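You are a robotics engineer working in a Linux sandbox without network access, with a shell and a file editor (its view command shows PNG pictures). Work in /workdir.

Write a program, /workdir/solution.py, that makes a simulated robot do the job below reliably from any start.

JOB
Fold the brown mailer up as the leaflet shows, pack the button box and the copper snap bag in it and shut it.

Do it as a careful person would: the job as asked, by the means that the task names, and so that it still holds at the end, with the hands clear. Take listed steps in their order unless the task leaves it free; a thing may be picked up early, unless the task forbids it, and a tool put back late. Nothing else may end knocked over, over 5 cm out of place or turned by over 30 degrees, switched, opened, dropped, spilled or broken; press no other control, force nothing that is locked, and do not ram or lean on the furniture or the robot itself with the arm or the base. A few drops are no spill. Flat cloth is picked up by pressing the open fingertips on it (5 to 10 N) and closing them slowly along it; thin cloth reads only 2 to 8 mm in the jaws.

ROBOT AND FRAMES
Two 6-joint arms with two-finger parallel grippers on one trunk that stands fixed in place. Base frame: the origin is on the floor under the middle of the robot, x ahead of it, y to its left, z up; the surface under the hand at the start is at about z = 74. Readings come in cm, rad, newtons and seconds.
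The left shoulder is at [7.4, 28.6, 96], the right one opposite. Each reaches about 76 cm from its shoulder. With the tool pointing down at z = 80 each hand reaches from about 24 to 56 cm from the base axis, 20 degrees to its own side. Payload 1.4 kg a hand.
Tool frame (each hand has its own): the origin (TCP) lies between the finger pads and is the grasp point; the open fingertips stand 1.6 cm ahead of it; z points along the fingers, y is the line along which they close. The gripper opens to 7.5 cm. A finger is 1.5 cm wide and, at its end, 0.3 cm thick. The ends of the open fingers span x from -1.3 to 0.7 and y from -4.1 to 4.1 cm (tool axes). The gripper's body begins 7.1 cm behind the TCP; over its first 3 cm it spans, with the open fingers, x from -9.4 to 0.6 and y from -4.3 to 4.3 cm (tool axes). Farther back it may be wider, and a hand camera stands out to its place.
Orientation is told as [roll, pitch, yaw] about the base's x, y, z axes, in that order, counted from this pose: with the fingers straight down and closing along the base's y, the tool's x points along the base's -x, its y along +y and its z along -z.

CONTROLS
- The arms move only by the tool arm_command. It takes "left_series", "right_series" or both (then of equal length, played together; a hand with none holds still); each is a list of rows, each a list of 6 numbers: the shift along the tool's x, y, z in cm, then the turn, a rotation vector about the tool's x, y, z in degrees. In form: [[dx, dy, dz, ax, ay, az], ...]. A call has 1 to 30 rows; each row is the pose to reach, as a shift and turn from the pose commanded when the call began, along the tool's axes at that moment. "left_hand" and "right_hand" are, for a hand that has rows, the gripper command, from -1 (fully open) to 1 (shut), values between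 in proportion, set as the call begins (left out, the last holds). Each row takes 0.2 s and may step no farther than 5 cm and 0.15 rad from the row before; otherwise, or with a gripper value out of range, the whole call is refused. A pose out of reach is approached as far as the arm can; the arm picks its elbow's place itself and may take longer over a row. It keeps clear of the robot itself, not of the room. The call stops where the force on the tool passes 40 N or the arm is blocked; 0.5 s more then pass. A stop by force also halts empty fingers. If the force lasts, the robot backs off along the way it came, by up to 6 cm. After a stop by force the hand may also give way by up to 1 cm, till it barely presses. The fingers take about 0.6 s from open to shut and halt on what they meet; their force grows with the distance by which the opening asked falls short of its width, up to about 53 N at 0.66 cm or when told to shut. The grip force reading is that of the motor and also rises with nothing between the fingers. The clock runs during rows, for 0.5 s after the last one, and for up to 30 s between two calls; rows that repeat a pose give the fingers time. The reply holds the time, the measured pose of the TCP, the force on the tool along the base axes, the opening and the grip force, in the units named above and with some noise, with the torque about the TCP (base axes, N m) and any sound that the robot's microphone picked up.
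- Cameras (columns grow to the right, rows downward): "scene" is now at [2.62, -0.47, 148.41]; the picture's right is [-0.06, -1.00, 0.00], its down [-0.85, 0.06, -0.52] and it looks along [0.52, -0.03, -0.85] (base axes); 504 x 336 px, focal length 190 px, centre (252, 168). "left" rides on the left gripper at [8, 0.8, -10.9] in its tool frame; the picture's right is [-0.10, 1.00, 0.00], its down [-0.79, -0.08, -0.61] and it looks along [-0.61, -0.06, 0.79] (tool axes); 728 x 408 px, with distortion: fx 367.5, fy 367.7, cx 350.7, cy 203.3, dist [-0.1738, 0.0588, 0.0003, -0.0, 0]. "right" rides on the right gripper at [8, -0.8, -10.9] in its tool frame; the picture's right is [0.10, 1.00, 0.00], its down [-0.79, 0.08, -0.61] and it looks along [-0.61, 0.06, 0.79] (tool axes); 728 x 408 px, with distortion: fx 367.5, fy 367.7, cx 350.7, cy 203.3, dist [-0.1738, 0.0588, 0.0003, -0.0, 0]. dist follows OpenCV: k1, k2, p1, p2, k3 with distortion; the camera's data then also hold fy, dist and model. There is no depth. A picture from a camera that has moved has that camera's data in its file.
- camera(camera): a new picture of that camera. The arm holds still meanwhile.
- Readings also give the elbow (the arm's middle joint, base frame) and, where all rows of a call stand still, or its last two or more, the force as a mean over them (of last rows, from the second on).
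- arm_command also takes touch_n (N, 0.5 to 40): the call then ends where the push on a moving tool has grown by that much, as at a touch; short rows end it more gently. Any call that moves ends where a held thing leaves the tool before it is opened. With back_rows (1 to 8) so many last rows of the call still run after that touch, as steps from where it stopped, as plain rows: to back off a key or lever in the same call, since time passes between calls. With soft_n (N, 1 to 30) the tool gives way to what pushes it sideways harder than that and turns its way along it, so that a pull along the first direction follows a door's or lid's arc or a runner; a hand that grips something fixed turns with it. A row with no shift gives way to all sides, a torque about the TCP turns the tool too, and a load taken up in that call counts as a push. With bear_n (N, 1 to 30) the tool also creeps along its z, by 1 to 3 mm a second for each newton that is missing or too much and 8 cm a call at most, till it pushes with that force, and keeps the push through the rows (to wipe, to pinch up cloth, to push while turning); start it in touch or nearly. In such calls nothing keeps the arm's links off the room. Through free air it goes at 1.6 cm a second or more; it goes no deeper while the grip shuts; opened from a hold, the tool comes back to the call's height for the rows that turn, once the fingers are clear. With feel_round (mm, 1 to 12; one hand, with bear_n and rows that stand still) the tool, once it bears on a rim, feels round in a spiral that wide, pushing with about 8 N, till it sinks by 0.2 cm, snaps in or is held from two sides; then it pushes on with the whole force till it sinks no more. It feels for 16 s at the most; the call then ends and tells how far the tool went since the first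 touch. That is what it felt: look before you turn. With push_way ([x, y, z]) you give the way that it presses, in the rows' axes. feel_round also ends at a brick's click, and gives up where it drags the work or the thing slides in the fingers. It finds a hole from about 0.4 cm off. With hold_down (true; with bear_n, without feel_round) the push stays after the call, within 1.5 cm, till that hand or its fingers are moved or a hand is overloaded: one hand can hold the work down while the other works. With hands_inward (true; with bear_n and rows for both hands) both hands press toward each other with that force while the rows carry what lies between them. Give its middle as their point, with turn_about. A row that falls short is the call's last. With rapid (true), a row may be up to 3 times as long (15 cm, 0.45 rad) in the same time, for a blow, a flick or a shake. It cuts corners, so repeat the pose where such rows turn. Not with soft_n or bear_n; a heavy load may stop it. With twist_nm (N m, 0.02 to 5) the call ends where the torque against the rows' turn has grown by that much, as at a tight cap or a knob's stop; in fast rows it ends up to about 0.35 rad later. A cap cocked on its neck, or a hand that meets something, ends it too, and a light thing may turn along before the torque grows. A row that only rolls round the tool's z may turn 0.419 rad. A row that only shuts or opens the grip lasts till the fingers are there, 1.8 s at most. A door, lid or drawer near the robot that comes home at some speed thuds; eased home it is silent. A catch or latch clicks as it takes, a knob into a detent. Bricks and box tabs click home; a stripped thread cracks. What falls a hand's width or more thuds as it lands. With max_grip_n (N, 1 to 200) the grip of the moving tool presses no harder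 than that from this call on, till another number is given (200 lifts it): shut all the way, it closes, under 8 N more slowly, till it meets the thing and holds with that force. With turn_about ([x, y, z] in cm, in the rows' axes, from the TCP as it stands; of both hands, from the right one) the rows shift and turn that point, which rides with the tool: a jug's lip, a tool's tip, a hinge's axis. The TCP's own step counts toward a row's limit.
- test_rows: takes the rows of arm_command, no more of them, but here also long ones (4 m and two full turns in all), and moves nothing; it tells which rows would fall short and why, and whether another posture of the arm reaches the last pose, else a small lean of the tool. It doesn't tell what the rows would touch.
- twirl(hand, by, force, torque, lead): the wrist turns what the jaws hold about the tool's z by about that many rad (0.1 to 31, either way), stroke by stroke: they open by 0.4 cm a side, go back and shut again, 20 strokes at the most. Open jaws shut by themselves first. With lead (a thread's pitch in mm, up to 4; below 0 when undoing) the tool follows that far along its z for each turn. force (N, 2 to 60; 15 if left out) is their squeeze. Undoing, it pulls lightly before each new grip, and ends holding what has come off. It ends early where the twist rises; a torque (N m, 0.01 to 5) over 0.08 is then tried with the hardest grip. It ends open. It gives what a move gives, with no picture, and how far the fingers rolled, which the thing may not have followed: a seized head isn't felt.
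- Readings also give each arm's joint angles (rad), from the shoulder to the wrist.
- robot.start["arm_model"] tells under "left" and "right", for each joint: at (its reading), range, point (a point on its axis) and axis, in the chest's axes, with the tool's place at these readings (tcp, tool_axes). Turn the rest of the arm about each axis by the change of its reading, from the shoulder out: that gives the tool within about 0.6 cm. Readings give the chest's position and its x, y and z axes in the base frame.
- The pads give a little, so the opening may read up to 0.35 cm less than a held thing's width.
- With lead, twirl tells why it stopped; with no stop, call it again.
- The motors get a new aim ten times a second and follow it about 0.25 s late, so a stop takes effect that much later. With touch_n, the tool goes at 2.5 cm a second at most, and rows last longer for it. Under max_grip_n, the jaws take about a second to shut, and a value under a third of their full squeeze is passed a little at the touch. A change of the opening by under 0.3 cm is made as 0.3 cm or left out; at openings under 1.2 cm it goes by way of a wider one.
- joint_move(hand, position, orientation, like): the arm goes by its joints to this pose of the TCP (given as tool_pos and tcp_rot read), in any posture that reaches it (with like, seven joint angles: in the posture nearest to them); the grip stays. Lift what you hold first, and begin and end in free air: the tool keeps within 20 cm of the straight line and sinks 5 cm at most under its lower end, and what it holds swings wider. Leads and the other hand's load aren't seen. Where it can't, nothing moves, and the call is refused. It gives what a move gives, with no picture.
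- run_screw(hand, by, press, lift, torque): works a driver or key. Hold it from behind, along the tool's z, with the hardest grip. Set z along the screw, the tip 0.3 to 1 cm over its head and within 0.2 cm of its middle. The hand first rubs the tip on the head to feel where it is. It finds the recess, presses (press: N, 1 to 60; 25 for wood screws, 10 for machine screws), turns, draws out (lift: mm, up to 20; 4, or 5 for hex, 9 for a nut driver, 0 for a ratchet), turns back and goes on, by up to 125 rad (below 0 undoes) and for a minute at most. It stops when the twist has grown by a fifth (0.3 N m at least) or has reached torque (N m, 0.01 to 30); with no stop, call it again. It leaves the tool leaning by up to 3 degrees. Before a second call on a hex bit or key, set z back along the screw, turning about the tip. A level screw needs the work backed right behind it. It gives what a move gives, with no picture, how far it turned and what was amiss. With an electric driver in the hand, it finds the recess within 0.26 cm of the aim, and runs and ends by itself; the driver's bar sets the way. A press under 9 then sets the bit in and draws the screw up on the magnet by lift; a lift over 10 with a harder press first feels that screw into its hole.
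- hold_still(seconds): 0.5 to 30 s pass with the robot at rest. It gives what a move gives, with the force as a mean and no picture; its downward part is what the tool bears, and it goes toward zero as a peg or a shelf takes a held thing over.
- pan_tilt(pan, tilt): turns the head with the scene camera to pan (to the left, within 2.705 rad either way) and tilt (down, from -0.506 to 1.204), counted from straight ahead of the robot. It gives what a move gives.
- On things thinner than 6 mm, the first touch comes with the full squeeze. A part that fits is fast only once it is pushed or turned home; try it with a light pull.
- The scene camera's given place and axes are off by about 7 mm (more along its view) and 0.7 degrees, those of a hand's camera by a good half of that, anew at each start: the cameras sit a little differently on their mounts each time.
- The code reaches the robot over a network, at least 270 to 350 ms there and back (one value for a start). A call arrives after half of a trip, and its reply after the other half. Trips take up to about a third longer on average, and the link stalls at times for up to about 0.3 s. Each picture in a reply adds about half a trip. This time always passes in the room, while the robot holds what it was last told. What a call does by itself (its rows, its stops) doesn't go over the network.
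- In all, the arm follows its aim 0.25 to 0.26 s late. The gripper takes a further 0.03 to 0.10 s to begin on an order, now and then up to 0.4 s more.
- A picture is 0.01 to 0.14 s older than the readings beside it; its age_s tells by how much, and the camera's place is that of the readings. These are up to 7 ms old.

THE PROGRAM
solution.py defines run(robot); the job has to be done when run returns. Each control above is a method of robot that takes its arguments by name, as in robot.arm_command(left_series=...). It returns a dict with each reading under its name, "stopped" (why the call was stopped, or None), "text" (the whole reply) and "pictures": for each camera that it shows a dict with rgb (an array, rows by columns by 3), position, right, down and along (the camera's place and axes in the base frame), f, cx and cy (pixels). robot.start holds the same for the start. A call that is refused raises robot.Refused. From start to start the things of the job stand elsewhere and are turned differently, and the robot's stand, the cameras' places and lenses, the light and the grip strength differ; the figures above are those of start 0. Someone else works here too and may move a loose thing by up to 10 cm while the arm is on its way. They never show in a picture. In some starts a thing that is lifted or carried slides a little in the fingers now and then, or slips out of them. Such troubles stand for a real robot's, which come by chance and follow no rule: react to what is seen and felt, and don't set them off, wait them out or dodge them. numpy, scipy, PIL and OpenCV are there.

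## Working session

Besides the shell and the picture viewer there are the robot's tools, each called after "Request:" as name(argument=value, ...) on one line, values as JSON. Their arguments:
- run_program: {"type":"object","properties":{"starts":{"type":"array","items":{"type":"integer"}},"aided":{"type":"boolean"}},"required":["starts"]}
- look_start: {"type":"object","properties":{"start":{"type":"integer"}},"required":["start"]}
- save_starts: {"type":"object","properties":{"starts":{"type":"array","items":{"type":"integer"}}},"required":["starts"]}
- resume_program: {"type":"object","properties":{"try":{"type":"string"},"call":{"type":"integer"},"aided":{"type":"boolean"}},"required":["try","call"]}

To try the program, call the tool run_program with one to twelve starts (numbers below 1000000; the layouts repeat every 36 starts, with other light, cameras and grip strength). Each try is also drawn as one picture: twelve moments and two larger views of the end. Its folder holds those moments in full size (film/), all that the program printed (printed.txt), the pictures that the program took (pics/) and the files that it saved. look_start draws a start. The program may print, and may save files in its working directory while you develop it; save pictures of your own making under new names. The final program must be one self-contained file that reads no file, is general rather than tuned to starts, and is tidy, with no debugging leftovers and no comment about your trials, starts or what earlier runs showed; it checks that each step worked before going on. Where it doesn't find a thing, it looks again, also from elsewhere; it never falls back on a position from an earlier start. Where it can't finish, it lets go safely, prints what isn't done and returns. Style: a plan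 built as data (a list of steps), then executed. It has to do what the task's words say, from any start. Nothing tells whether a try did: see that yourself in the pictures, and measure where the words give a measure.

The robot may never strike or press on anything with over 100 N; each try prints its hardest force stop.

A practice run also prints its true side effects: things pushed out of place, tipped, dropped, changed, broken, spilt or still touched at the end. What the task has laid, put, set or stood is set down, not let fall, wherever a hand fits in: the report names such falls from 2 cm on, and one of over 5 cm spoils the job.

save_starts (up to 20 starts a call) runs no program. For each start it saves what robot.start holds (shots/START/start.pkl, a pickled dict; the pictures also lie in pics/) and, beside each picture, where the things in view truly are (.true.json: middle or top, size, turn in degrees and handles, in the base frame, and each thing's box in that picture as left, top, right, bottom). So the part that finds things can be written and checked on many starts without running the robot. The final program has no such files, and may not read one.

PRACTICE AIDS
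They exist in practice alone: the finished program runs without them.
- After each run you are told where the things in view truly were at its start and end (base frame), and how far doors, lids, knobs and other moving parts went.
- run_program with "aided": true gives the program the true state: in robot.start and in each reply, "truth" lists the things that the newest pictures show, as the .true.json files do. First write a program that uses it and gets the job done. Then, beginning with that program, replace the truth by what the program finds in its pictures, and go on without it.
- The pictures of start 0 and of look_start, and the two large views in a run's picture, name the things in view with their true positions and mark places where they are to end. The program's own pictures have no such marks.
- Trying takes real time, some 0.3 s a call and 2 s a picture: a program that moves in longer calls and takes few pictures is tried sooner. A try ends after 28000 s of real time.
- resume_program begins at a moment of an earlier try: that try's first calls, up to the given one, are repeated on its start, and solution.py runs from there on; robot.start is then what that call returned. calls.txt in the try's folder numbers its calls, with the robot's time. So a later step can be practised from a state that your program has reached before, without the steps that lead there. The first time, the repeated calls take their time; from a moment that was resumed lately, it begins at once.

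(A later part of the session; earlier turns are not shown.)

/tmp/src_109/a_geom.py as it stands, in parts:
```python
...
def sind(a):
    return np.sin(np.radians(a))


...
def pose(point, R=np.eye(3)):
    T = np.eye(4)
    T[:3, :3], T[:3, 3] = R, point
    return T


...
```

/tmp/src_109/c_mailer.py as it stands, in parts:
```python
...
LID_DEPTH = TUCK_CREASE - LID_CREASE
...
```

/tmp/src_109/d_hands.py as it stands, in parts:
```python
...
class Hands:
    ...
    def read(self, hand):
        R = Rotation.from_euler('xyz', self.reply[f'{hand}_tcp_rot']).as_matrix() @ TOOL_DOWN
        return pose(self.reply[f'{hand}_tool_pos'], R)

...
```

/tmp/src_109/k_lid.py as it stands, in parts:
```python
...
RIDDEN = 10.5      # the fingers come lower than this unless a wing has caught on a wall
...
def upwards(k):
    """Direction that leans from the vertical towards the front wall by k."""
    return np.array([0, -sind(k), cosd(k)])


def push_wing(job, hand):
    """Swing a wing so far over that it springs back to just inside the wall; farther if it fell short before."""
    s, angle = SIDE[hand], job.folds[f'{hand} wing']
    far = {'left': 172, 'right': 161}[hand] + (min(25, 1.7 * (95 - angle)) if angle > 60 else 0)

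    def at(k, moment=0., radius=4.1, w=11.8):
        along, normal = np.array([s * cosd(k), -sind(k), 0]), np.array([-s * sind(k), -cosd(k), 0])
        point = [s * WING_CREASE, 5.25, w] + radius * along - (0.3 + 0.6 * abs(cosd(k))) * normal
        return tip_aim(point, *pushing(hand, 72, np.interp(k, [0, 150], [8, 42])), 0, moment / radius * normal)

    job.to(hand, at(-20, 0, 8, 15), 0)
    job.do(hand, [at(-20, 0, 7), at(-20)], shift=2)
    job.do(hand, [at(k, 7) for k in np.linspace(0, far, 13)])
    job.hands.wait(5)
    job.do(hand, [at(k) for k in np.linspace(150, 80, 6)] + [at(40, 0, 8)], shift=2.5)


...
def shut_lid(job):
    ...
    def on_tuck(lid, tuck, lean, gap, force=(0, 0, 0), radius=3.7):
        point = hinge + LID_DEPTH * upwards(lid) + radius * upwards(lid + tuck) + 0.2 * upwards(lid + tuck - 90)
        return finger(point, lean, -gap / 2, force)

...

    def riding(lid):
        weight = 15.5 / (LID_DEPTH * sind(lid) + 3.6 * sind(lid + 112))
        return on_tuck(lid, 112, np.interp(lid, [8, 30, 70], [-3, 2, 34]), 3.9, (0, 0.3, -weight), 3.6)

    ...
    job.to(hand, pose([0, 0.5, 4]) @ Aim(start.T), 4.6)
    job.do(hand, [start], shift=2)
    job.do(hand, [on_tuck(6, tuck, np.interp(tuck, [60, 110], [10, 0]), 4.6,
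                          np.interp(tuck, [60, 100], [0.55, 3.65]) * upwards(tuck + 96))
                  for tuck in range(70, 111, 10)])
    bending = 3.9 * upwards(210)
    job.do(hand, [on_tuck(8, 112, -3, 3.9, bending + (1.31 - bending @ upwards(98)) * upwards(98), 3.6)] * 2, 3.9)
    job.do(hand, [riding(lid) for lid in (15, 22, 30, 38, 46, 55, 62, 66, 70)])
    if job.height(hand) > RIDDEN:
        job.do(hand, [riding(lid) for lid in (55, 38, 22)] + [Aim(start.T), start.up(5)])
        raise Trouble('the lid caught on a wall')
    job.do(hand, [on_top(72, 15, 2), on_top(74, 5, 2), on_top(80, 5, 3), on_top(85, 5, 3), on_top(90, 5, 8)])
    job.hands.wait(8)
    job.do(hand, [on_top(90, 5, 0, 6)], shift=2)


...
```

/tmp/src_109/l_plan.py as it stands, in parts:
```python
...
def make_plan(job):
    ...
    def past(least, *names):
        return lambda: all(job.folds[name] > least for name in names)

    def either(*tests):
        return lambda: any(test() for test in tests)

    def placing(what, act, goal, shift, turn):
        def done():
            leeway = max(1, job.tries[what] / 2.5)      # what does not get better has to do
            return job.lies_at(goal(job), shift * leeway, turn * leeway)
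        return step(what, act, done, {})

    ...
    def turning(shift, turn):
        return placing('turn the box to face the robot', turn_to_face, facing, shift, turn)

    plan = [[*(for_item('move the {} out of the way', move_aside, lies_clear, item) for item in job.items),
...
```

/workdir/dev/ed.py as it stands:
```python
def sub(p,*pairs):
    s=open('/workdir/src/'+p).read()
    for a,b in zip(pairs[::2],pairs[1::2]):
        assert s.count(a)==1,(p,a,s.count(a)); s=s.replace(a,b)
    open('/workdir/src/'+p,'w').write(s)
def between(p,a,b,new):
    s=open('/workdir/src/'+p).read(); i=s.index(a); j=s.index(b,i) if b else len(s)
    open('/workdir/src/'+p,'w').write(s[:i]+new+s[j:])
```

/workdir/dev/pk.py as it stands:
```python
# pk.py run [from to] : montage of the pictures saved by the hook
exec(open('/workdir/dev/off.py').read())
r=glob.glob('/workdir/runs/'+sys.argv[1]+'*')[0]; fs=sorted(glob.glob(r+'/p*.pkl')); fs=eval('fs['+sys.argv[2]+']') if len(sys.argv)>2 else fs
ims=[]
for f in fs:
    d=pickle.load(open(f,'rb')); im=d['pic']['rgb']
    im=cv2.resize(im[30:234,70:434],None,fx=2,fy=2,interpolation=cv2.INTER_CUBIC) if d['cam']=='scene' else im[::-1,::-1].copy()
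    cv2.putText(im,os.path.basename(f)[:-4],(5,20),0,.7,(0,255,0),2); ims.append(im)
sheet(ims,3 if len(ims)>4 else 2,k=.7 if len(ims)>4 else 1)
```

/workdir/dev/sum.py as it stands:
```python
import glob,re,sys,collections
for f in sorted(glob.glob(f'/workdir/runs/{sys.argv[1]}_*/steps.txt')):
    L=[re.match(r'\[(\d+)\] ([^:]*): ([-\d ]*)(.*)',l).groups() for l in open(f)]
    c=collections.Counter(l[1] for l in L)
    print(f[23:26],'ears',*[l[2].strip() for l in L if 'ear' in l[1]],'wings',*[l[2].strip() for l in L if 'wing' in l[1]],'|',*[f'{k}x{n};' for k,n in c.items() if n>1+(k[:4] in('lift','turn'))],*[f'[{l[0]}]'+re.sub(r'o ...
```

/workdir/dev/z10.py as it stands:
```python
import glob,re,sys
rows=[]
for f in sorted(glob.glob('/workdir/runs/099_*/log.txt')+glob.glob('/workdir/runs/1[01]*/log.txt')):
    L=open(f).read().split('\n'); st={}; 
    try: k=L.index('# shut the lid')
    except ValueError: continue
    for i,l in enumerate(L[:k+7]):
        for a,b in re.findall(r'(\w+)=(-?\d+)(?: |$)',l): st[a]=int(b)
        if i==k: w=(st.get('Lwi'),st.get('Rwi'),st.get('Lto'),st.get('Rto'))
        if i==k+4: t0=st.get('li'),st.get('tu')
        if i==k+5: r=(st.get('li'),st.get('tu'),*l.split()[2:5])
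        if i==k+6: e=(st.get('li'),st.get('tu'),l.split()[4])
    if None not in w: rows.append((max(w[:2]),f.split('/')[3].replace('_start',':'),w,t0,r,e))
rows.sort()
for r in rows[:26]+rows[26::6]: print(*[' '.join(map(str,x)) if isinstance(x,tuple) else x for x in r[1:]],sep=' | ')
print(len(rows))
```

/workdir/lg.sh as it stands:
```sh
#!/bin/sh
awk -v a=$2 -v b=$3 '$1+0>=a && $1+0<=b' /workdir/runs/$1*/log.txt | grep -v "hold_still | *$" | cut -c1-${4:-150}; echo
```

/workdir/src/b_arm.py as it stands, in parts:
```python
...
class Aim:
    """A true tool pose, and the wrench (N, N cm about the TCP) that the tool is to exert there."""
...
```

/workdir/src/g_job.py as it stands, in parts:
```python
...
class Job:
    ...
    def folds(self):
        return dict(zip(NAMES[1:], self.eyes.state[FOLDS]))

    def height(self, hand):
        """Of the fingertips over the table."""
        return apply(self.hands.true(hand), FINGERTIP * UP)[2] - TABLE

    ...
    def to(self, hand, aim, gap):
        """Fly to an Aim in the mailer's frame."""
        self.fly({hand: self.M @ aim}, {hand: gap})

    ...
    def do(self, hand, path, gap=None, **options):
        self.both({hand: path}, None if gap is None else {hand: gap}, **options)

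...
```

```bash
cd /workdir; python3 dev/z10.py; ./lg.sh 110_start247 392 440 220; python3 dev/sum.py 110 | cut -c1-220
```

```text
110:247 | 93 92 86 84 | 7 125 | 53 138 r13 1.5,-1.1,8.5 e-0.5,1.5,1.3 | 69 131 e-0.6,2.7,2.2
109:247 | 94 93 84 84 | 9 122 | 69 122 r13 1.8,-2.0,7.6 e-0.2,0.5,0.5 | 75 101 e-0.2,0.9,1.9
100:107 | 95 95 93 84 | 9 119 | 64 127 r13 1.6,-1.8,8.0 e-0.4,0.8,0.9 | 87 93 e-0.4,0.5,0.6
109:239 | 95 94 92 90 | 8 114 | 69 113 r13 1.8,-2.2,7.8 e-0.2,0.4,0.7 | 72 103 e-0.2,1.1,2.2
109:240 | 89 95 85 82 | 9 119 | 70 118 r13 1.8,-2.3,7.6 e-0.2,0.3,0.4 | 72 103 e-0.2,0.9,2.1
099:52 | 96 96 94 92 | 10 116 | 68 116 r13 1.7,-2.2,7.5 e-0.3,0.4,0.4 | 68 104 e-0.3,1.1,2.3
099:74 | 94 96 90 91 | 9 119 | 66 121 r13 1.5,-1.9,7.9 e-0.5,0.7,0.8 | 91 88 e-0.2,0.3,0.1
100:106 | 94 96 89 90 | 8 118 | 61 124 r13 1.5,-1.8,8.3 e-0.5,0.8,1.1 | 86 94 e-0.3,0.6,0.7
102:162 | 96 95 92 89 | 9 117 | 67 122 r13 1.7,-2.1,7.9 e-0.3,0.4,0.7 | 72 103 e-0.4,0.9,2.3
104:191 | 93 96 91 92 | 9 114 | 67 115 r13 1.7,-2.1,7.8 e-0.3,0.5,0.7 | 66 105 e-0.4,1.3,2.4
104:198 | 96 96 84 93 | 8 120 | 63 128 r13 1.7,-1.8,8.0 e-0.3,0.7,0.9 | 86 93 e-0.3,0.4,0.7
104:199 | 92 96 88 89 | 10 118 | 65 125 r13 1.7,-2.0,8.0 e-0.3,0.6,0.8 | 87 93 e-0.3,0.6,0.7
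107:216 | 96 95 92 84 | 9 126 | 62 129 r13 1.7,-1.7,7.9 e-0.3,0.9,0.8 | 84 104 e-0.3,1.0,0.8
107:226 | 92 96 91 90 | 9 118 | 62 123 r13 1.5,-1.7,8.4 e-0.5,0.9,1.2 | 87 93 e-0.5,0.5,0.6
108:235 | 96 96 90 90 | 9 123 | 60 127 r13 1.7,-1.7,8.6 e-0.3,0.9,1.4 | 87 93 e-0.2,0.6,0.7
109:241 | 93 96 90 88 | 9 115 | 52 133 r13 1.5,-1.3,8.8 e-0.5,1.3,1.6 | 79 108 e-0.5,0.9,1.0
099:58 | 97 97 89 85 | 9 120 | 63 128 r13 1.8,-1.9,8.0 e-0.2,0.7,0.8 | 87 93 e-0.4,0.5,0.6
099:73 | 97 96 94 89 | 9 118 | 66 120 r13 1.7,-2.1,7.9 e-0.3,0.5,0.8 | 74 102 e-0.2,0.8,2.0
099:76 | 97 96 85 81 | 10 119 | 67 123 r13 1.7,-2.1,7.7 e-0.3,0.5,0.6 | 91 88 e-0.1,0.3,-0.0
100:82 | 97 92 91 89 | 10 122 | 60 127 r13 1.6,-1.8,8.4 e-0.4,0.8,1.2 | 86 93 e-0.5,0.5,0.7
102:159 | 97 91 82 84 | 10 116 | 63 124 r13 1.8,-2.0,8.1 e-0.2,0.6,1.0 | 78 100 e-0.4,0.7,1.6
102:161 | 97 94 91 89 | 9 119 | 65 125 r13 1.7,-1.9,8.0 e-0.3,0.7,0.9 | 87 93 e-0.4,0.6,0.7
102:167 | 94 97 93 89 | 8 114 | 10 115 r1 2.0,2.2,13.9 e0.0,-0.4,-0.5 | 70 114 e-0.2,0.3,0.4
102:177 | 95 97 87 84 | 9 122 | 63 126 r13 1.7,-1.8,8.1 e-0.3,0.8,0.9 | 86 93 e-0.3,0.4,0.7
104:184 | 96 97 84 84 | 9 119 | 66 122 r13 1.8,-2.2,7.8 e-0.2,0.4,0.7 | 78 100 e-0.2,0.6,1.6
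107:222 | 97 92 90 89 | 11 114 | 71 112 r13 1.8,-2.3,7.5 e-0.2,0.3,0.4 | 91 88 e0.1,-0.1,-0.1
108:225 | 93 97 85 84 | 10 118 | 69 122 r13 1.8,-2.0,7.7 e-0.2,0.6,0.5 | 74 102 e-0.3,1.0,2.0
104:210 | 98 98 90 89 | 11 114 | 71 109 r13 1.6,-2.3,7.7 e-0.4,0.3,0.6 | 91 88 e0.2,0.1,0.1
108:227 | 91 98 91 90 | 10 114 | 71 108 r13 1.8,-2.5,7.5 e-0.2,0.1,0.4 | 91 88 e0.1,-0.1,-0.1
109:249 | 95 98 90 89 | 9 115 | 71 108 r13 1.8,-2.3,7.6 e-0.2,0.2,0.4 | 92 88 e0.2,0.3,0.0
100:80 | 99 96 92 89 | 10 115 | 72 110 r13 1.5,-2.3,7.5 e-0.5,0.3,0.4 | 90 90 e-0.1,0.6,0.2
102:171 | 98 99 90 90 | 12 114 | 71 108 r13 1.7,-2.3,7.7 e-0.3,0.3,0.5 | 91 88 e0.1,-0.1,0.0
108:230 | 99 97 92 90 | 10 115 | 71 107 r13 1.6,-2.3,7.7 e-0.4,0.2,0.6 | 91 88 e0.0,0.1,-0.0
110:279 | 99 96 85 84 | 10 116 | 72 110 r13 1.6,-2.6,7.5 e-0.4,0.0,0.4 | 91 88 e-0.0,0.1,0.0
109:243 | 100 94 87 88 | 13 116 | 72 110 r13 1.6,-2.4,7.7 e-0.4,0.2,0.6 | 91 88 e-0.4,0.4,0.3
100:83 | 101 98 92 89 | 10 114 | 71 108 r13 1.7,-2.4,7.5 e-0.3,0.2,0.4 | 72 103 e-0.2,1.2,1.9
86
393 901 r22 12.2,-1.7,19.1 e0.1,-0.1,-0.6 g3.6 F4 |  
394 903 r6 4.3,2.7,17.8 e0.0,-0.0,0.1 g3.6 F2 |  
395 905 r3 4.3,2.7,17.7 e-0.0,0.0,0.1 g0.2 F1 | li=-1 tu=61 
396 906 r2 4.3,2.8,17.8 e-0.0,0.1,0.2 g0.2 F5 |  
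397 910 l16 -15.0,8.8,14.9 e-0.1,0.0,-0.1 g0.0 F3 | tu=62 
398 912 l4 -11.2,7.4,11.4 e0.1,-0.1,-0.4 g0.0 F5 |  
399 915 l14 -4.1,3.8,11.6 e-0.3,0.0,-0.2 g0.0 F5 | Lwi=159 M=42.1,-0.2,-91.0 box=42.5,-2.6,75.3,179.0 bag=42.7,4.1,75.3,-81.0 
400 921 hold_still | Lwi=158 box=42.5,-2.6,75.3,178.0 
401 924 l9 -14.3,0.7,11.6 e0.1,0.1,-0.2 g0.0 F6 | Lwi=93 box=42.5,-2.6,75.2,179.0 bag=42.6,4.1,75.2,-81.0 
402 925 r2 4.3,2.8,17.6 e0.0,0.2,-0.0 g0.2 F2 | M=42.1,-0.3,-91.0 box=42.5,-2.7,75.2,179.0 
403 926 r2 4.3,2.8,17.7 e0.0,0.1,0.0 g3.0 F2 |  
404 928 r4 11.9,-1.1,19.8 e-0.2,0.2,-0.1 g3.0 F4 |  
405 934 l22 -18.5,-10.0,14.1 e0.0,-0.1,0.2 g0.0 F3 r22 18.2,-9.7,13.9 e-0.1,0.2,-0.1 g3.0 F3 |  
406 935 l2 -18.5,-10.0,14.1 e0.0,-0.1,0.2 g0.0 F4 r2 18.2,-9.7,13.9 e-0.0,0.1,-0.0 g0.0 F3 |  
411 948 r29 1.8,4.6,22.1 e-0.2,-0.1,-0.4 g4.6 F7 |  
412 950 r3 2.0,4.1,18.6 e-0.0,-0.0,0.1 g4.6 F7 | li=1 tu=69 
413 952 r6 2.0,3.6,14.4 e-0.0,0.5,-0.3 g4.6 F8 | li=7 tu=122 
414 953 r2 2.1,2.0,13.4 e0.1,-0.5,-0.9 g3.9 F5 | ba=91 tu=125 M=41.7,-0.2,-91.0 box=42.0,-2.7,75.2,179.0 bag=42.2,4.1,75.1,-81.0 
415 957 r13 1.5,-1.1,8.5 e-0.5,1.5,1.3 g3.9 F5 | li=53 tu=138 M=41.6,-0.1,-91.0 box=42.0,-2.6,75.2,179.0 bag=42.1,4.2,75.1,-81.0 
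416 960 r10 1.4,-1.2,8.5 e-0.6,2.7,2.2 g4.1 F18 | ba=90 li=69 tu=131 M=41.4,-0.1,-92.0 box=41.9,-2.6,75.7,178.0 bag=42.1,4.4,75.6,-81.0 
417 969 hold_still | li=76 M=41.5,-0.0,-92.0 box=42.2,-2.5,76.1,178.0 bag=42.2,4.4,76.1,-81.0 
418 971 r4 2.2,-4.0,11.2 e0.2,-0.1,-0.9 g3.8 F1 | ba=91 li=50 tu=93 M=40.3,-0.5,-91.0 box=40.7,-3.0,75.2,-180.0 bag=40.7,4.0,75.1,-81.0 stopped in row 4 (right hand): the held thing left the tool;
419 972 r1 2.2,-4.1,11.9 e0.2,-0.2,-0.2 g3.8 F1 | li=48 tu=84 
420 977 l19 -18.5,-10.2,13.8 e-0.0,-0.2,-0.2 g0.0 F3 r19 18.3,-9.7,13.7 e0.1,-0.1,-0.3 g3.8 F2 | li=45 tu=78 
421 978 l2 -18.5,-10.2,13.8 e-0.0,-0.2,-0.2 g0.0 F4 r2 18.3,-9.8,13.5 e0.1,-0.2,-0.4 g0.0 F2 |  
426 990 r19 1.9,-2.8,15.3 e-0.1,-0.2,-0.3 g4.6 F2 |  
427 991 r3 2.1,-3.0,11.4 e0.1,0.0,-0.1 g4.6 F3 | li=50 box=40.8,-3.0,75.2,-180.0 
428 994 r10 2.6,3.9,13.5 e0.6,0.8,-1.2 g4.6 F9 | li=45 M=40.4,-0.6,-90.0 box=40.9,-3.0,75.2,-180.0 bag=40.8,3.9,75.1,-81.0 
429 995 r2 2.8,1.7,12.7 e0.8,-0.9,-1.7 g3.9 F4 |  
430 999 r13 1.2,-1.2,8.6 e-0.8,1.4,1.4 g3.9 F7 | fr=91 li=86 tu=52 M=40.6,-0.2,-90.0 box=41.2,-2.7,75.2,-180.0 bag=41.0,4.3,75.1,-81.0 
431 1002 r10 1.9,-3.5,7.4 e-0.1,0.3,1.1 g3.9 F18 | li=87 tu=42 M=39.1,-0.9,-94.0 box=39.5,-3.4,75.2,177.0 bag=39.8,3.7,75.1,-81.0 
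432 1010 hold_still | tu=33 
433 1012 r4 2.0,-4.0,12.2 e0.0,-0.1,0.1 g3.9 F2 | li=55 tu=58 M=38.7,-1.1,-93.0 box=39.2,-3.6,75.2,177.0 bag=39.4,3.5,75.1,-81.0 
434 1017 l19 -18.8,-8.2,13.9 e0.1,-0.1,-0.1 g0.0 F3 r19 18.0,-7.8,13.9 e0.0,0.1,-0.0 g3.9 F4 | li=54 
435 1018 l2 -18.8,-8.2,13.9 e0.1,-0.1,-0.1 g0.0 F1 r2 17.9,-7.8,14.0 e0.0,0.1,0.0 g0.0 F2 |  
440 1031 l19 -38.6,-13.3,21.8 e0.1,-0.2,0.3 g0.0 F2 r19 4.1,-5.5,9.6 e0.1,-0.3,-0.0 g3.0 F4 | li=71 Lto=85 M=39.2,-1.2,-92.0 box=39.8,-3.6,75.2,179.0 bag=39.7,3.5,75.1,-81.0 

247 ears 85 80 85 87 wings 92 93 | lay blank sidewaysx2; turn box to face robotx8; shut lidx6;
256 ears 84 83 85 85 wings 99 96 |
263 ears 85 87 86 85 wings 99 100 |
264 ears 84 84 86 87 wings 98 93 | lay blank sidewaysx2;
270 ears 85 85 85 83 wings 97 95 | move button box out ofx2; [35]the button box is not in the jaws
271 ears 84 84 85 87 wings 98 100 | fold right wall upx2;
272 ears 84 86 85 85 wings 99 96 |
278 ears 84 85 85 85 wings 98 96 | lift front wallx3;
279 ears 84 87 85 86 wings 96 99 | lift front wallx3;
280 ears 84 88 85 86 wings 94 99 |
284 ears 84 85 84 86 wings 97 100 |
285 ears 85 82 85 88 wings 99 98 |
```

```bash
cd /workdir; cat src/f_items.py src/j_pack.py
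```

```text
# ------------------------------------------------------------------------------ the things to pack

def box_looks(x, y, top, body):
    """A white label with a blue stripe and a yellow disc: each feature's weight and contrast with the table."""
    stripe, disc = top * (y > 0.65), np.hypot(x + 2.3, y + 0.75) < 1.05
    return {'hue': (0.34, 0.3 * body), 'haze': (0.33, 0.3 * body - 0.55 * disc),
            'light': (0.33, 0.7 * top - 0.6 * stripe)}


def bag_looks(x, y, top, body):
    """Clear film round a heap of glinting snaps, with an empty header."""
    snaps, header = (top + body) / 2 * (x < 2.2), top * (x >= 2.2)
    return {'copper': (0.6, 0.16 * snaps + 0.04 * header), 'film': (0.22, 0.08 * header - 0.1 * snaps),
            'grain': (0.18, 0.11 * snaps)}


def pinched_bag_looks(x, y, top, body):
    """The bag keeps a waist where the jaws have held it."""
    waist = np.abs(y) < 0.9 + 0.4 * np.abs(x + 0.3)
    return bag_looks(x, y, top * waist, body * waist)


@dataclass(eq=False)
class Item:
    """A thing to pack.  Its frame T lies on the surface under its middle, x along its long side."""
    name: str
    hand: str
    size: tuple
    core: float         # x of the middle of its solid part
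    gaps: tuple         # the least and the most opening while it is held
    berth: float        # its u in the box
    looks: tuple        # models of it in a picture; all but the first count only once it has been gripped
    level: float        # the height of what shows of it
    likeness: float     # the least score at which it counts as found
    T = in_hand = None
    gripped = moved = packed = False

    def points(self, T):
        return apply(T, grid(np.linspace(-0.5, 0.5, 7), np.linspace(-0.5, 0.5, 5), [1]) * self.size)

    def seek(self, view, middle, half, scale):
        """The pose at which the picture is most like the item, and how much so (up to 1)."""
        sheet, cells = Sheet(middle, np.add(half, 6), scale, self.level), Sheet([0, 0], 6, scale)
        blur = lambda image, cm: gaussian_filter(np.float32(image), cm * scale)
        light, hue, blue, free = (blur(image, 0.15) for image in
                                  view.lay(sheet, view.light, view.hue, view.blue, view.free))
        if free.max() < 0.9:
            return None, 0.
        free, grain = free > 0.9, blur((light - blur(light, 0.5))**2, 0.3)**0.5
        contrast = lambda image, *limits: np.clip(image - np.median(image[free]), *limits or (-9, 9)) * free
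        seen = {'light': contrast(light), 'hue': contrast(hue), 'haze': contrast(blue - hue),
                'grain': contrast(grain, 0, 0.15), 'copper': contrast(blue - 2 * hue, -0.03, 0.4),
                'film': contrast(hue, -0.3, 0.15)}
        ray = view.C[:3, 3] - sheet.points.mean(0)

        def match(yaw, form):
            x, y, _ = (cells.points @ rot(UP, yaw)).T.reshape(3, *cells.shape)
            covers = lambda at, rim=0: np.float32(np.maximum(np.abs(x - at[0]) - self.size[0] / 2,
                                                             np.abs(y - at[1]) - self.size[1] / 2) < rim)
            top, foot, near = covers((0, 0)), covers(ray @ rot(UP, yaw) * self.level / ray[2]), covers((0, 0), 1.4)
            mean = lambda image, weights: cv2.matchTemplate(image, weights, cv2.TM_CCORR) / near.sum()
            scores = 0
            for name, (weight, model) in self.looks[form](x, y, top, np.maximum(top, foot)).items():
                model = blur(model, 0.15 + 0.3 / scale)
                model = near * (model - model[near > 0].mean())
                variance = mean(seen[name]**2, near) - mean(seen[name], near)**2
                scores += 2 * weight * mean(seen[name], model) / (variance + model[near > 0].var())
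            cell = np.unravel_index(scores.argmax(), scores.shape)
            doubt = 0 if self.T is None else 0.04 * sind(yaw - yaw_of(self.T))**2
            return scores.max() - doubt, yaw, form, *sheet.at(np.add(cell, 6 * scale))[0, :2]

        forms = range(len(self.looks) if self.gripped else 1)
        _, yaw, form, _, _ = max(match(yaw, form) for yaw in range(0, 360, 15) for form in forms)
        score, yaw, _, x, y = max(match(yaw + turn, form) for turn in range(-10, 11, 2))
        return on_table(x, y, yaw), score

    def find(self, view):
        T, score = self.seek(view, [48, 0], [30, 62], 2)
        self.T = T if score > self.likeness else None
        return self.T is not None

    def lies_in(self, M, views):
        """Whether it hides the card of its own half of the bottom."""
        sheet = Sheet(apply(M, [self.berth + 0.7, 0.45, 0]), 1.8, 3, 1.5)
        card, seen = np.sum([view.lay(sheet, view.card, view.free) for view in views], axis=(0, 2, 3))
        return card < 0.55 * seen


def make_items():
    return [Item('button box', 'right', (7.5, 4.5, 1.8), 0, (3.4, 5.2), 2.3, (box_looks,), 1.8, 0.66),
            Item('copper snap bag', 'left', (8.8, 5.1, 1.7), -1.1, (0.17, 2.), -3.5, (bag_looks, pinched_bag_looks),
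                 1.2, 0.63)]


# ------------------------------------------------------------------------------------------ packing

PACKING_PITCH = 33      # the gripper's body then keeps off the open lid, and its camera off the front wall


def busy_ground(job):
    """Points on the table that the mailer is yet to sweep over, or that the hands come down on."""
    first, second, upright = sideways(job), facing(job), {'front': 90, 'back': 90}
    points = [mailer_points(M, job.folds)[::7] for M in glide(job.M, first, BLANK_MIDDLE)]
    points += [mailer_points(M, upright)[::7] for M in glide(first, second, 0 * UP)]
    points += [apply(first, grid(range(-7, 8), range(-22, 37), [0])),
               apply(second, grid(range(-32, 33), range(-6, 3), [0]))]
    return cKDTree(np.vstack(points)[:, :2])


def grasp_at(T, heading, pitch=PACKING_PITCH, roll=0):
    """Aim for the jaws round a thing that lies at T; heading counts from its long side."""
    R = rot(UP, heading) @ rot(X, roll) @ rot(Y, -pitch)
    return T @ tip_on((0.15 + 3 * abs(sind(roll))) * UP, R @ -UP, R @ -X)


def grasp_room(job, item, aim):
    """How well a grasp can be reached, and how clear it keeps of the table, the room and the box; good above 0."""
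    way = [aim.back(d).T for d in (0, 3.5, 7)]
    margin = min(reach_margin(item.hand, T) for T in way) - 4
    if margin < 0:
        return margin
    arms, card = [arm_parts(item.hand, T, 7.5) for T in way], mailer_points(job.M, job.folds)[::3]
    swept, body = (np.vstack([part for arm in arms for part in arm[first:]]) for first in (0, 2))
    return min(margin / 4, body[:, 2].min() - TABLE - 1, gap_between(body, job.room.obstacles) - 3,
               2 * gap_between(swept, card[card[:, 2] > TABLE + 1]) - 5)


def packing_grasp(job, item, T):
    """The better of the two grasps by which a thing can go straight into the box: its room and its angles."""
    return max((grasp_room(job, item, grasp_at(T, heading)), heading, PACKING_PITCH, 0) for heading in (0, 180))


def any_grasp(job, item):
    options = itertools.product((0, 180), (0, -10, 10, -20, 20), (PACKING_PITCH, 15, 0, -15, -30, 40, 45), (0, -15, 15))
    return max((min(grasp_room(job, item, grasp_at(item.T, end + skew, pitch, roll)), 1.5) - abs(skew) / 20
                - abs(pitch - PACKING_PITCH) / 100 - abs(roll) / 10, end + skew, pitch, roll)
               for end, skew, pitch, roll in options)


def lies_ready(job, item):
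    return item.T is not None and packing_grasp(job, item, item.T)[0] > -0.5


def lies_clear(job, item):
    return item.moved or item.T is not None and busy_ground(job).query(item.points(item.T)[:, :2])[0].min() > 1.5


def overhead(item):
    """The steepest view of a thing that its hand can get."""
    headings = [yaw_of(frame(UP, item.T[:3, 3] - arm_base(item.hand))) + turn for turn in (0, -40, 40, -80, 80)]
    aims = [pose(item.T[:3, 3], rot(UP, heading)) @ sighting(item.hand, UP, 0, pitch, 0, distance)
            for pitch in (0, 10, 20, 30) for distance in (31, 25) for heading in headings]
    return max(aims, key=lambda aim: min(reach_margin(item.hand, aim.T), 4))


def pick_up(job, item, choose, least):
    """Look from above and once more from just behind, then take the thing across its width; gives the angles."""
    hand, hands = item.hand, job.hands
    for _ in range(4):
        job.fly({hand: overhead(item)}, {hand: 7.5})
        T, score = item.seek(job.view_beside_mailer(hand), item.T[:3, 3], 5, 6)
        if score < item.likeness - 0.1:
            job.find(item)
            continue
        item.T = T
        room, *angles = choose()
        if room < least:
            raise Trouble(f'the {item.name} cannot be taken as it lies')
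        grasp = grasp_at(item.T, *angles)
        job.fly({hand: grasp.back(7)})
        T, score = item.seek(job.view_beside_mailer(hand), item.T[:3, 3], 3, 6)
        if score > item.likeness - 0.2 and np.linalg.norm(apply(T, item.core * X) - apply(item.T, item.core * X)) < 1.5:
            break
    else:
        raise Trouble(f'the {item.name} was not made out from near')
    hands.move({hand: [grasp.back(4), grasp]}, shift=1.2)
    hands.move({hand: [grasp] * 6}, {hand: 0}, max_grip_n=18)
    item.gripped = True
    if not item.gaps[0] < hands.gap(hand) < item.gaps[1]:
        raise Trouble(f'the {item.name} is not in the jaws')
    item.in_hand = inverse(grasp.T) @ item.T @ pose(0 * UP, rot(UP, angles[0] - 180 * round(angles[0] / 180)))
    job.load = item
    return angles


def carry(job, item, path, **options):
    """Move a held thing through Aims in the base frame."""
    if not job.hands.move({item.hand: path}, **options) or job.hands.gap(item.hand) < item.gaps[0]:
        job.load, item.T = None, None
        raise Trouble(f'the {item.name} slipped out')


def set_down(job, item, aim, opening):
    hand, hands = item.hand, job.hands
    carry(job, item, [Aim(aim.T, np.r_[-UP, 0, 0, 0])], shift=0.8)
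    job.load, item.T = None, aim.T @ item.in_hand
    hands.move({hand: [aim] * 3}, {hand: opening}, max_grip_n=200)


def move_aside(job, item):
    """Put a thing on the nearest free spot, pointing at the arm so that it is easy to take again."""
    if item.T is None:
        return job.find(item)
    busy, base = busy_ground(job), arm_base(item.hand)
    spots = grid(range(26, 62, 2), -SIDE[item.hand] * np.arange(14, 52, 2), [TABLE])

    def worth(spot):
        T = on_table(*spot[:2], yaw_of(frame(UP, spot - base)))
        points = item.points(T)
        clear = min(busy.query(points[:, :2])[0].min() - 3, job.room.margin(points).min() - 4, 0)
        handy = min(0, packing_grasp(job, item, T)[0] - 1)
        return 30 * (clear + handy) - np.linalg.norm(spot - item.T[:3, 3]), yaw_of(T)

    spot = max(spots, key=worth)
    heading, *lean = pick_up(job, item, lambda: any_grasp(job, item), -4)
    place = grasp_at(on_table(*spot[:2], worth(spot)[1]), 0, *lean)
    carry(job, item, [grasp_at(item.T, heading, *lean).up(1.2), place.up(1.2)], shift=2)
    set_down(job, item, place, 7.5)
    job.hands.move({item.hand: [place.back(7)]}, shift=2)
    item.moved = True


def pack(job, item):
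    """Carry a thing low to the side of the box, lift it in and set it down against the back wall."""
    hand = item.hand

    def at(u, v, height, raised=0.):
        tilt = rot(Y, -3 * SIDE[hand]) @ rot(X, raised) @ rot(UP, 90)
        return job.M @ grasp_at(pose([u, v, CARD + 0.2 + height], tilt), 0)

    u, beside = item.berth, 18 * SIDE[hand]
    angles = pick_up(job, item, lambda: packing_grasp(job, item, item.T), -1)
    carry(job, item, [grasp_at(item.T, *angles).up(4)])
    carry(job, item, job.route(hand, at(beside, -1, 4, 6), item.gaps[1], job.obstacles(item)), shift=3, turn=6)
    carry(job, item, [at(beside, -1, 8.5, 6), at(u, -1, 8.5, 6)], shift=2.5)
    carry(job, item, [at(u, 0.35, 7, 6), at(u, 0.45, 4, 4), at(u, 0.45, 1), at(u, 0.9, 0.3)], shift=1)
    set_down(job, item, at(u, 0.9, 0), item.gaps[1] + 0.5)
    job.hands.move({hand: [at(u, 0.45, 3), at(u, -1, 7, 6), at(u, -2.5, 10, 6)]}, shift=1.2)
    item.T = None
```

```bash
cd /workdir; cp -r src /tmp/src_110; cat > /tmp/e1.py <<'EOF'
exec(open('dev/ed.py').read())
sub('k_lid.py', "far = {'left': 172, 'right': 161}[hand]", "far = {'left': 175, 'right': 168}[hand]")
between('k_lid.py', "    def riding(lid):", "    if job.height(hand) > RIDDEN:", '''    def leaning(lid):
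        return np.interp(lid, [8, 30, 70], [-3, 2, 34])

    def riding(lid):
        weight = 15.5 / (LID_DEPTH * sind(lid) + 3.6 * sind(lid + 112))
        return on_tuck(lid, 112, leaning(lid), 3.9, (0, 0.3, -weight), 3.6)

    first = max(job.folds['lid'], 6)
    start = on_tuck(job.folds['lid'], max(job.folds['tuck'], 60), leaning(first) + 13, 4.6)
    job.to(hand, pose([0, 0.5, 4]) @ Aim(start.T), 4.6)
    job.do(hand, [start], shift=2)
    job.do(hand, [on_tuck(first, tuck, leaning(first) + np.interp(tuck, [60, 110], [13, 3]), 4.6,
                          np.interp(tuck, [60, 100], [0.55, 3.65]) * upwards(first + tuck + 90))
                  for tuck in range(70, 111, 10)])
    bending, closing = 3.9 * upwards(first + 204), upwards(first + 92)
    job.do(hand, [on_tuck(first + 2, 112, leaning(first), 3.9, bending + (1.31 - bending @ closing) * closing, 3.6)] * 2,
           3.9)
    job.do(hand, [riding(lid) for lid in (15, 22, 30, 38, 46, 55, 62, 66) if lid > first + 4] + [riding(70)])
''')
sub('l_plan.py', '''        return placing('turn the box to face the robot', turn_to_face, facing, shift, turn)
''', '''        placed = placing('turn the box to face the robot', turn_to_face, facing, shift, turn)
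        return placed._replace(done=either(placed.done, past(25, 'lid')))      # a lid half shut bars the grip
''')
EOF
cat dev/ed.py; python3 /tmp/e1.py; sed -n '/^def shut_lid/,/^def press/p' src/k_lid.py; ./mk.sh "USE_TRUTH = 'x'"; grep -n "^42[0-9] \|^43[6-9]" runs/110_start247/calls.txt | cut -c1-120; ls dev/states | wc -l
```

```text
def sub(p,*pairs):
    s=open('/workdir/src/'+p).read()
    for a,b in zip(pairs[::2],pairs[1::2]):
        assert s.count(a)==1,(p,a,s.count(a)); s=s.replace(a,b)
    open('/workdir/src/'+p,'w').write(s)
def between(p,a,b,new):
    s=open('/workdir/src/'+p).read(); i=s.index(a); j=s.index(b,i) if b else len(s)
    open('/workdir/src/'+p,'w').write(s[:i]+new+s[j:])
def shut_lid(job):
    """Ride the lid down with the fingers astride its end, the front one keeping the tuck flap bent."""
    hand, hinge = 'right', LID_HINGE + 2 * X

    def finger(point, lean, offset, force):
        z = -upwards(lean) * cosd(28) - X * sind(28)
        return tip_aim(point, z, X, offset * np.sign(frame(z, X)[1, 1]), force)

    def on_tuck(lid, tuck, lean, gap, force=(0, 0, 0), radius=3.7):
        point = hinge + LID_DEPTH * upwards(lid) + radius * upwards(lid + tuck) + 0.2 * upwards(lid + tuck - 90)
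        return finger(point, lean, -gap / 2, force)

    def on_top(lid, lean, force=0., off=0.2):
        point = hinge + (LID_DEPTH - 2.8) * upwards(lid) + off * upwards(lid - 90)
        return finger(point, lean, 1.95, force * upwards(lid + 90))

    def leaning(lid):
        return np.interp(lid, [8, 30, 70], [-3, 2, 34])

    def riding(lid):
        weight = 15.5 / (LID_DEPTH * sind(lid) + 3.6 * sind(lid + 112))
        return on_tuck(lid, 112, leaning(lid), 3.9, (0, 0.3, -weight), 3.6)

    first = max(job.folds['lid'], 6)
    start = on_tuck(job.folds['lid'], max(job.folds['tuck'], 60), leaning(first) + 13, 4.6)
    job.to(hand, pose([0, 0.5, 4]) @ Aim(start.T), 4.6)
    job.do(hand, [start], shift=2)
    job.do(hand, [on_tuck(first, tuck, leaning(first) + np.interp(tuck, [60, 110], [13, 3]), 4.6,
                          np.interp(tuck, [60, 100], [0.55, 3.65]) * upwards(first + tuck + 90))
                  for tuck in range(70, 111, 10)])
    bending, closing = 3.9 * upwards(first + 204), upwards(first + 92)
    job.do(hand, [on_tuck(first + 2, 112, leaning(first), 3.9, bending + (1.31 - bending @ closing) * closing, 3.6)] * 2,
           3.9)
    job.do(hand, [riding(lid) for lid in (15, 22, 30, 38, 46, 55, 62, 66) if lid > first + 4] + [riding(70)])
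    if job.height(hand) > RIDDEN:
        job.do(hand, [riding(lid) for lid in (55, 38, 22)] + [Aim(start.T), start.up(5)])
        raise Trouble('the lid caught on a wall')
    job.do(hand, [on_top(72, 15, 2), on_top(74, 5, 2), on_top(80, 5, 3), on_top(85, 5, 3), on_top(90, 5, 8)])
    job.hands.wait(8)
    job.do(hand, [on_top(90, 5, 0, 6)], shift=2)


def press_lid(job):
420:420 976.7 s arm_command
421:421 978.2 s arm_command
422:422 978.5 s camera
423:423 978.9 s camera
424:424 979.4 s camera
425:425 985.0 s hold_still
426:426 989.7 s arm_command
427:427 991.1 s arm_command
428:428 994.0 s arm_command
429:429 995.2 s arm_command
436:436 1018.4 s camera
437:437 1018.8 s camera
438:438 1019.3 s camera
439:439 1025.2 s hold_still
2870
```

```bash
cd /workdir; ls -lt dev/states | grep -E " (98[45]|102[45])\.[0-9]+_" | head; ls -l --time-style=full-iso runs/110_start247/steps.txt
```

```text
-rw-r--r-- 1 agent agent 279094 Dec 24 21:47 1025.20_31.9,18.7,89.8_32.1,-18.6,89.4.pkl
-rw-r--r-- 1 agent agent 279063 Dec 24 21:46 985.00_31.8,18.8,89.7_31.8,-18.6,88.8.pkl
-rw-r--r-- 1 agent agent 175465 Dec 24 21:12 1025.70_32.4,18.3,89.5_32.6,-19.1,89.4.pkl
-rw-r--r-- 1 agent agent 237791 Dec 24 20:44 1024.60_32.6,18.2,90.1_32.6,-19.0,89.3.pkl
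-rw-r--r-- 1 agent agent 291632 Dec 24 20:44 1024.60_31.5,18.6,89.4_31.3,-19.1,89.2.pkl
-rw-r--r-- 1 agent agent 291651 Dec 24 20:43 985.80_31.6,18.6,89.5_31.5,-19.0,89.7.pkl
-rw-r--r-- 1 agent agent 206105 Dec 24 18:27 984.80_32.4,19.1,89.5_32.0,-18.8,89.5.pkl
-rw-r--r-- 1 agent agent 2637 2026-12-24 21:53:39.959695635 +0000 runs/110_start247/steps.txt
```

Request:
resume_program(try="110_start247", call=425, aided=true)

```text
start 247: the program ran to its end; ended at 1215 s after 84 calls; force stops 1, the hardest at 40 N; side effects: none; picture: runs/111_start247/film.png
truly, at the start (base frame, cm): brown mailer middle [46.1, 10.5, 74.1], turned 17.0 degrees; button box middle [44.4, -37.6, 74.9], turned -140.0 degrees; brown mailer inside top [46.0, 10.9, 74.3], turned 17.0 degrees; copper snap bag middle [41.7, 44.8, 74.9], turned 41.0 degrees; knurled mast rod middle [31.5, -51.0, 81.0], turned -90.0 degrees; teal thread cone middle [41.5, -49.2, 79.6], turned 120.0 degrees; plain mast rod middle [31.5, -56.5, 81.0], turned -90.0 degrees; orange thread cone middle [41.5, -58.5, 79.6], turned -20.0 degrees; purple thread cone middle [51.0, -49.2, 79.6], turned 50.0 degrees; peg block middle [31.5, -56.0, 75.2], turned -90.0 degrees; black thumb nut middle [31.5, -61.5, 76.1], turned -90.0 degrees; yellow thread cone middle [51.0, -58.5, 79.6], turned -90.0 degrees; brown mailer tuck flap middle [39.1, 33.3, 74.1], turned to -0.0 degrees (shut 90.0, open 0.0); brown mailer lid middle [41.3, 26.0, 74.1], turned to -0.0 degrees (shut 90.0, open 0.0); brown mailer left lid wing middle [31.8, 23.1, 74.1], turned to 0.0 degrees (shut 90.0, open 0.0); brown mailer right lid wing middle [50.8, 28.9, 74.1], turned to 0.0 degrees (shut 90.0, open 0.0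)
truly, at the end (base frame, cm): brown mailer middle [58.8, 5.9, 74.1], turned -52.0 degrees; button box middle [60.5, 4.1, 75.2], turned -142.0 degrees; copper snap bag middle [55.6, 10.0, 75.2]; brown mailer left wall top middle [53.5, 12.6, 80.3], turned to 85.3 degrees (shut 90.0, open 0.0); brown mailer left lid wing middle [53.8, 11.6, 81.4], turned to 92.6 degrees (shut 90.0, open 0.0); brown mailer left outer wall middle [53.3, 12.8, 77.2], turned to 89.6 degrees (shut 90.0, open 0.0); brown mailer left inner wall middle [53.7, 12.3, 77.3], turned to 94.0 degrees (shut 90.0, open 0.0); brown mailer tuck flap middle [54.8, 2.7, 84.3], turned to 77.3 degrees (shut 90.0, open 0.0); brown mailer front wall middle [54.7, 2.7, 77.2], turned to 90.7 degrees (shut 90.0, open 0.0); brown mailer lid middle [59.5, 6.5, 83.2], turned to 53.0 degrees (shut 90.0, open 0.0); teal thread cone middle [41.5, -49.2, 79.6], turned 120.0 degrees; knurled mast rod middle [31.5, -51.0, 81.0], turned -90.0 degrees; brown mailer back wall middle [62.7, 9.0, 77.2], turned to 91.2 degrees (shut 90.0, open 0.0); brown mailer right lid wing middle [63.2, -0.3, 81.4], turned to 91.9 degrees (shut 90.0, open 0.0); purple thread cone middle [51.0, -49.2, 79.6], turned 50.0 degrees; brown mailer right wall top middle [64.0, -0.8, 80.3], turned to 83.9 degrees (shut 90.0, open 0.0)
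truly, parts that move: brown mailer tuck flap turns from 90 (shut) to 0 (open) degrees: -0 at the start, -0 to 138.2 on the way, 77.3 at the end; brown mailer lid turns from 90 (shut) to 0 (open) degrees: -0 at the start, -8.3 to 86.4 on the way, 53 at the end; brown mailer left lid wing turns from 90 (shut) to 0 (open) degrees: 0 at the start, -0.1 to 158.6 on the way, 92.6 at the end; brown mailer right lid wing turns from 90 (shut) to 0 (open) degrees: 0 at the start, 0 to 158.3 on the way, 91.9 at the end; brown mailer left front ear turns from 90 (shut) to 0 (open) degrees: -0 at the start, -28.5 to 145.5 on the way, 89.4 at the end; brown mailer left back ear turns from 90 (shut) to 0 (open) degrees: 0 at the start, -23.9 to 138.1 on the way, 89.5 at the end; brown mailer back wall turns from 90 (shut) to 0 (open) degrees: -0 at the start, -0 to 146.4 on the way, 91.2 at the end; brown mailer left inner wall turns from 90 (shut) to 0 (open) degrees: -0 at the start, -0 to 119.1 on the way, 94 at the end
Stopped: could not shut the lid.  Not done: shut the lid; press the lid home.
last: [509] shut lid: 53 77 off -0.1,-0.2,0.4 {'Lto': 4, 'Lin': -5, 'Rto': 6, 'Rin': -6}  t=1215
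```

```bash
cd /workdir; head -60 runs/111_start247/log.txt | cut -c1-230; python3 dev/pk.py 111_start247 0:6
```

```text
# shut the lid
426 989 r17 2.0,-2.9,16.0 e0.0,-0.2,-0.3 g4.6 F6 | fr=90 ba=91 li=45 tu=78 Lou=90 Lto=86 Lin=94 Lbaea=89 Lfrea=89 Lwi=93 Rou=90 Rto=84 Rin=95 Rbaea=90 Rfrea=89 Rwi=92 M=40.3,-0.5,-91.0 box=40.7,-3.0,75.2,-180.0 bag=40.7,4.0,75.1,-
427 991 r3 2.2,-3.3,12.1 e0.2,-0.1,-0.2 g4.6 F3 | li=48 tu=81 box=40.8,-3.0,75.2,-180.0 
428 992 r5 2.1,0.3,11.0 e0.1,1.9,0.6 g4.6 F4 | li=51 tu=85 M=43.7,-0.1,-87.0 box=44.3,-2.5,75.2,-176.0 bag=43.8,4.5,75.1,-81.0 
429 994 r2 2.3,-0.6,9.7 e0.3,1.2,-0.2 g3.9 F2 | li=65 tu=78 M=43.6,-0.1,-87.0 box=44.3,-2.5,75.2,-177.0 bag=43.8,4.4,75.1,-81.0 
430 996 r5 2.1,-2.3,7.0 e0.1,0.3,-0.1 g3.9 F4 | li=80 tu=74 box=44.2,-2.6,75.2,-177.0 
431 998 r10 4.8,-7.0,3.2 e2.8,-3.1,-3.1 g3.9 F2 | li=47 tu=78 M=44.1,-0.1,-86.0 box=44.7,-2.6,75.2,-176.0 bag=44.1,4.5,75.1,-81.0 
432 1007 hold_still |  
433 1009 r4 1.9,-4.1,12.1 e-0.1,-0.3,0.0 g3.9 F2 | li=41 Lto=85 box=44.8,-2.5,75.2,-176.0 bag=44.2,4.5,75.1,-81.0 
434 1014 l19 -18.8,-8.2,13.9 e0.0,-0.0,-0.1 g0.0 F2 r19 18.0,-7.8,13.9 e0.0,0.1,-0.0 g3.9 F5 | Lbaea=90 
435 1015 l2 -18.8,-8.2,13.9 e0.0,-0.0,-0.1 g0.0 F2 r2 18.0,-7.7,14.0 e0.1,0.1,0.0 g0.0 F2 |  
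439 1023 hold_still |  
> [439] shut lid: 41 78 off -0.1,-0.1,0.5 {'Lto': 4, 'Lin': -4, 'Rto': 6, 'Rin': -6}  cpu 5.7
# shut the lid
440 1027 r17 1.9,-2.2,16.7 e-0.1,0.1,-0.2 g4.5 F1 |  
441 1029 r3 2.0,-3.1,12.7 e0.0,-0.2,-0.2 g4.5 F3 | li=44 tu=80 M=44.2,-0.1,-86.0 
442 1031 r5 2.4,0.7,11.3 e0.4,1.9,0.4 g4.5 F6 | li=50 tu=83 M=47.6,0.5,-78.0 box=48.5,-1.8,75.2,-169.0 bag=47.0,5.1,75.1,-81.0 
443 1032 r2 2.6,-0.5,9.9 e0.6,1.0,-0.5 g3.9 F5 | li=65 tu=78 M=47.7,0.5,-78.0 box=48.6,-1.8,75.2,-168.0 
444 1034 r5 2.1,-2.4,7.2 e0.1,0.2,0.1 g3.9 F4 | li=80 tu=75 bag=47.1,5.1,75.2,-81.0 
445 1036 r10 4.4,-7.3,2.8 e2.4,-3.4,-3.5 g3.9 F5 | li=48 tu=78 M=47.7,0.6,-78.0 bag=47.1,5.2,75.1,-81.0 
446 1045 hold_still |  
447 1047 r4 2.1,-4.1,11.8 e0.1,-0.2,-0.3 g3.9 F3 | ba=90 li=36 tu=77 M=47.8,0.6,-78.0 box=48.7,-1.7,75.2,-169.0 
448 1052 l21 -19.3,-10.4,13.9 e0.1,0.0,-0.0 g0.0 F1 r21 17.3,-13.2,14.0 e0.0,0.1,0.1 g3.9 F4 | li=38 
449 1053 l2 -19.3,-10.4,13.9 e0.1,0.0,-0.0 g0.0 F1 r2 17.3,-13.2,14.1 e0.0,0.1,0.1 g0.0 F3 |  
453 1060 hold_still |  
> [453] shut lid: 38 77 off -0.1,0.1,-0.3 {'Lto': 4, 'Lin': -4, 'Rto': 6, 'Rin': -6}  cpu 4.8
# shut the lid
454 1065 r19 1.9,-1.9,17.2 e-0.1,0.0,-0.3 g4.6 F5 |  
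455 1067 r3 2.0,-2.6,13.2 e0.0,-0.2,-0.2 g4.6 F4 | li=42 tu=79 box=48.7,-1.7,75.2,-168.0 bag=47.2,5.2,75.1,-81.0 
456 1068 r5 2.5,0.8,11.5 e0.5,1.7,0.2 g4.6 F7 | li=50 tu=83 M=51.1,1.5,-70.0 box=52.2,-0.7,75.2,-161.0 bag=49.8,6.0,75.1,-81.0 
457 1070 r2 2.6,-0.3,10.1 e0.6,0.9,-0.8 g3.9 F8 | li=63 tu=78 M=51.2,1.5,-70.0 box=52.3,-0.7,75.2,-160.0 
458 1072 r6 2.1,-2.3,7.0 e0.1,0.3,-0.1 g3.9 F3 | ba=91 li=80 tu=75 M=51.2,1.6,-70.0 bag=49.8,6.1,75.2,-81.0 
459 1074 r10 3.7,-7.2,2.7 e1.7,-3.4,-3.6 g3.9 F1 | li=49 tu=80 M=51.4,1.6,-70.0 box=52.6,-0.6,75.2,-160.0 bag=50.0,6.1,75.2,-81.0 
460 1083 hold_still |  
461 1085 r4 2.2,-4.1,11.6 e0.2,-0.2,-0.5 g3.9 F4 | ba=90 li=34 tu=75 M=51.5,1.7,-70.0 bag=50.0,6.2,75.1,-81.0 
462 1090 l23 -20.5,-11.8,13.9 e0.1,0.0,-0.1 g0.0 F1 r23 15.6,-19.6,13.8 e0.2,-0.2,-0.1 g3.9 F2 | li=38 tu=74 
463 1092 l2 -20.5,-11.8,13.9 e0.1,0.0,-0.1 g0.0 F1 r2 15.6,-19.6,13.6 e0.2,-0.3,-0.4 g0.0 F2 |  
467 1098 hold_still |  
> [467] shut lid: 38 74 off 0.0,0.0,-0.0 {'Lto': 4, 'Lin': -4, 'Rto': 6, 'Rin': -6}  cpu 3.4
# shut the lid
468 1103 r21 2.0,-1.9,17.5 e-0.0,0.1,-0.1 g4.6 F2 |  
469 1104 r3 1.9,-2.6,13.4 e-0.1,-0.2,-0.1 g4.6 F3 | li=41 tu=77 
470 1106 r5 2.4,0.8,11.4 e0.4,1.7,0.1 g4.6 F9 | li=50 tu=82 M=54.6,3.2,-60.0 box=56.1,1.3,75.2,-150.0 bag=52.4,7.5,75.1,-81.0 
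471 1107 r2 2.5,-0.4,10.1 e0.5,0.8,-0.8 g3.9 F7 | li=64 tu=78 M=54.6,3.3,-60.0 
472 1109 r6 2.1,-2.3,7.1 e0.1,0.3,-0.0 g3.9 F5 | ba=91 li=80 tu=76 M=54.2,3.0,-62.0 box=55.6,1.0,75.2,-152.0 bag=52.1,7.4,75.1,-81.0 
473 1112 r10 3.1,-7.2,2.3 e1.1,-3.3,-3.9 g3.9 F8 | li=54 tu=83 M=54.6,3.2,-62.0 box=56.0,1.2,75.2,-152.0 bag=52.4,7.5,75.2,-81.0 
474 1121 hold_still |  
475 1122 r4 2.2,-4.1,11.7 e0.2,-0.2,-0.4 g3.9 F4 | ba=90 li=32 tu=73 M=54.6,3.2,-61.0 box=56.1,1.2,75.2,-152.0 bag=52.4,7.6,75.1,-81.0 
476 1129 l27 -22.3,-12.5,13.9 e0.1,-0.0,-0.1 g0.0 F1 r27 12.1,-24.9,14.0 e-0.1,0.1,0.1 g3.9 F4 | li=38 tu=72 M=54.8,3.3,-61.0 box=56.2,1.3,75.2,-151.0 bag=52.5,7.6,75.1,-81.0 
477 1130 l2 -22.3,-12.5,13.9 e0.1,-0.0,-0.1 g0.0 F1 r2 12.2,-25.1,14.0 e-0.0,-0.0,-0.0 g0.0 F3 |  
481 1138 hold_still |  
> [481] shut lid: 38 72 off -0.0,0.0,-0.1 {'Lto': 4, 'Lin': -4, 'Rto': 5, 'Rin': -6}  cpu 5.1
# shut the lid
482 1143 r24 2.0,-2.0,17.6 e-0.0,-0.0,-0.1 g4.6 F9 |  
483 1145 r3 1.9,-2.7,13.6 e-0.1,-0.2,-0.1 g4.6 F2 | li=41 tu=74 
484 1147 r5 2.2,-0.5,10.3 e0.2,0.4,-1.1 g4.6 F3 | li=58 tu=79 M=56.8,4.8,-54.0 box=58.5,3.0,75.2,-144.0 bag=54.0,8.9,75.1,-81.0 
485 1148 r2 2.2,-2.3,9.2 e0.2,-1.1,-1.7 g3.9 F2 | ba=91 li=71 tu=78 M=56.5,4.6,-56.0 box=58.2,2.7,75.2,-146.0 bag=53.8,8.8,75.1,-81.0 
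486 1150 r6 1.9,-2.2,7.4 e-0.1,0.4,0.2 g3.9 F6 | li=77 M=56.6,4.6,-56.0 box=58.2,2.8,75.2,-146.0 
487 1153 r10 2.0,-3.9,7.0 e-0.0,-0.0,0.7 g3.9 F11 | fr=91 li=86 tu=53 M=56.2,4.1,-58.0 box=57.8,2.2,75.2,-149.0 bag=53.6,8.5,75.1,-81.0 
488 1162 hold_still | tu=46 
```

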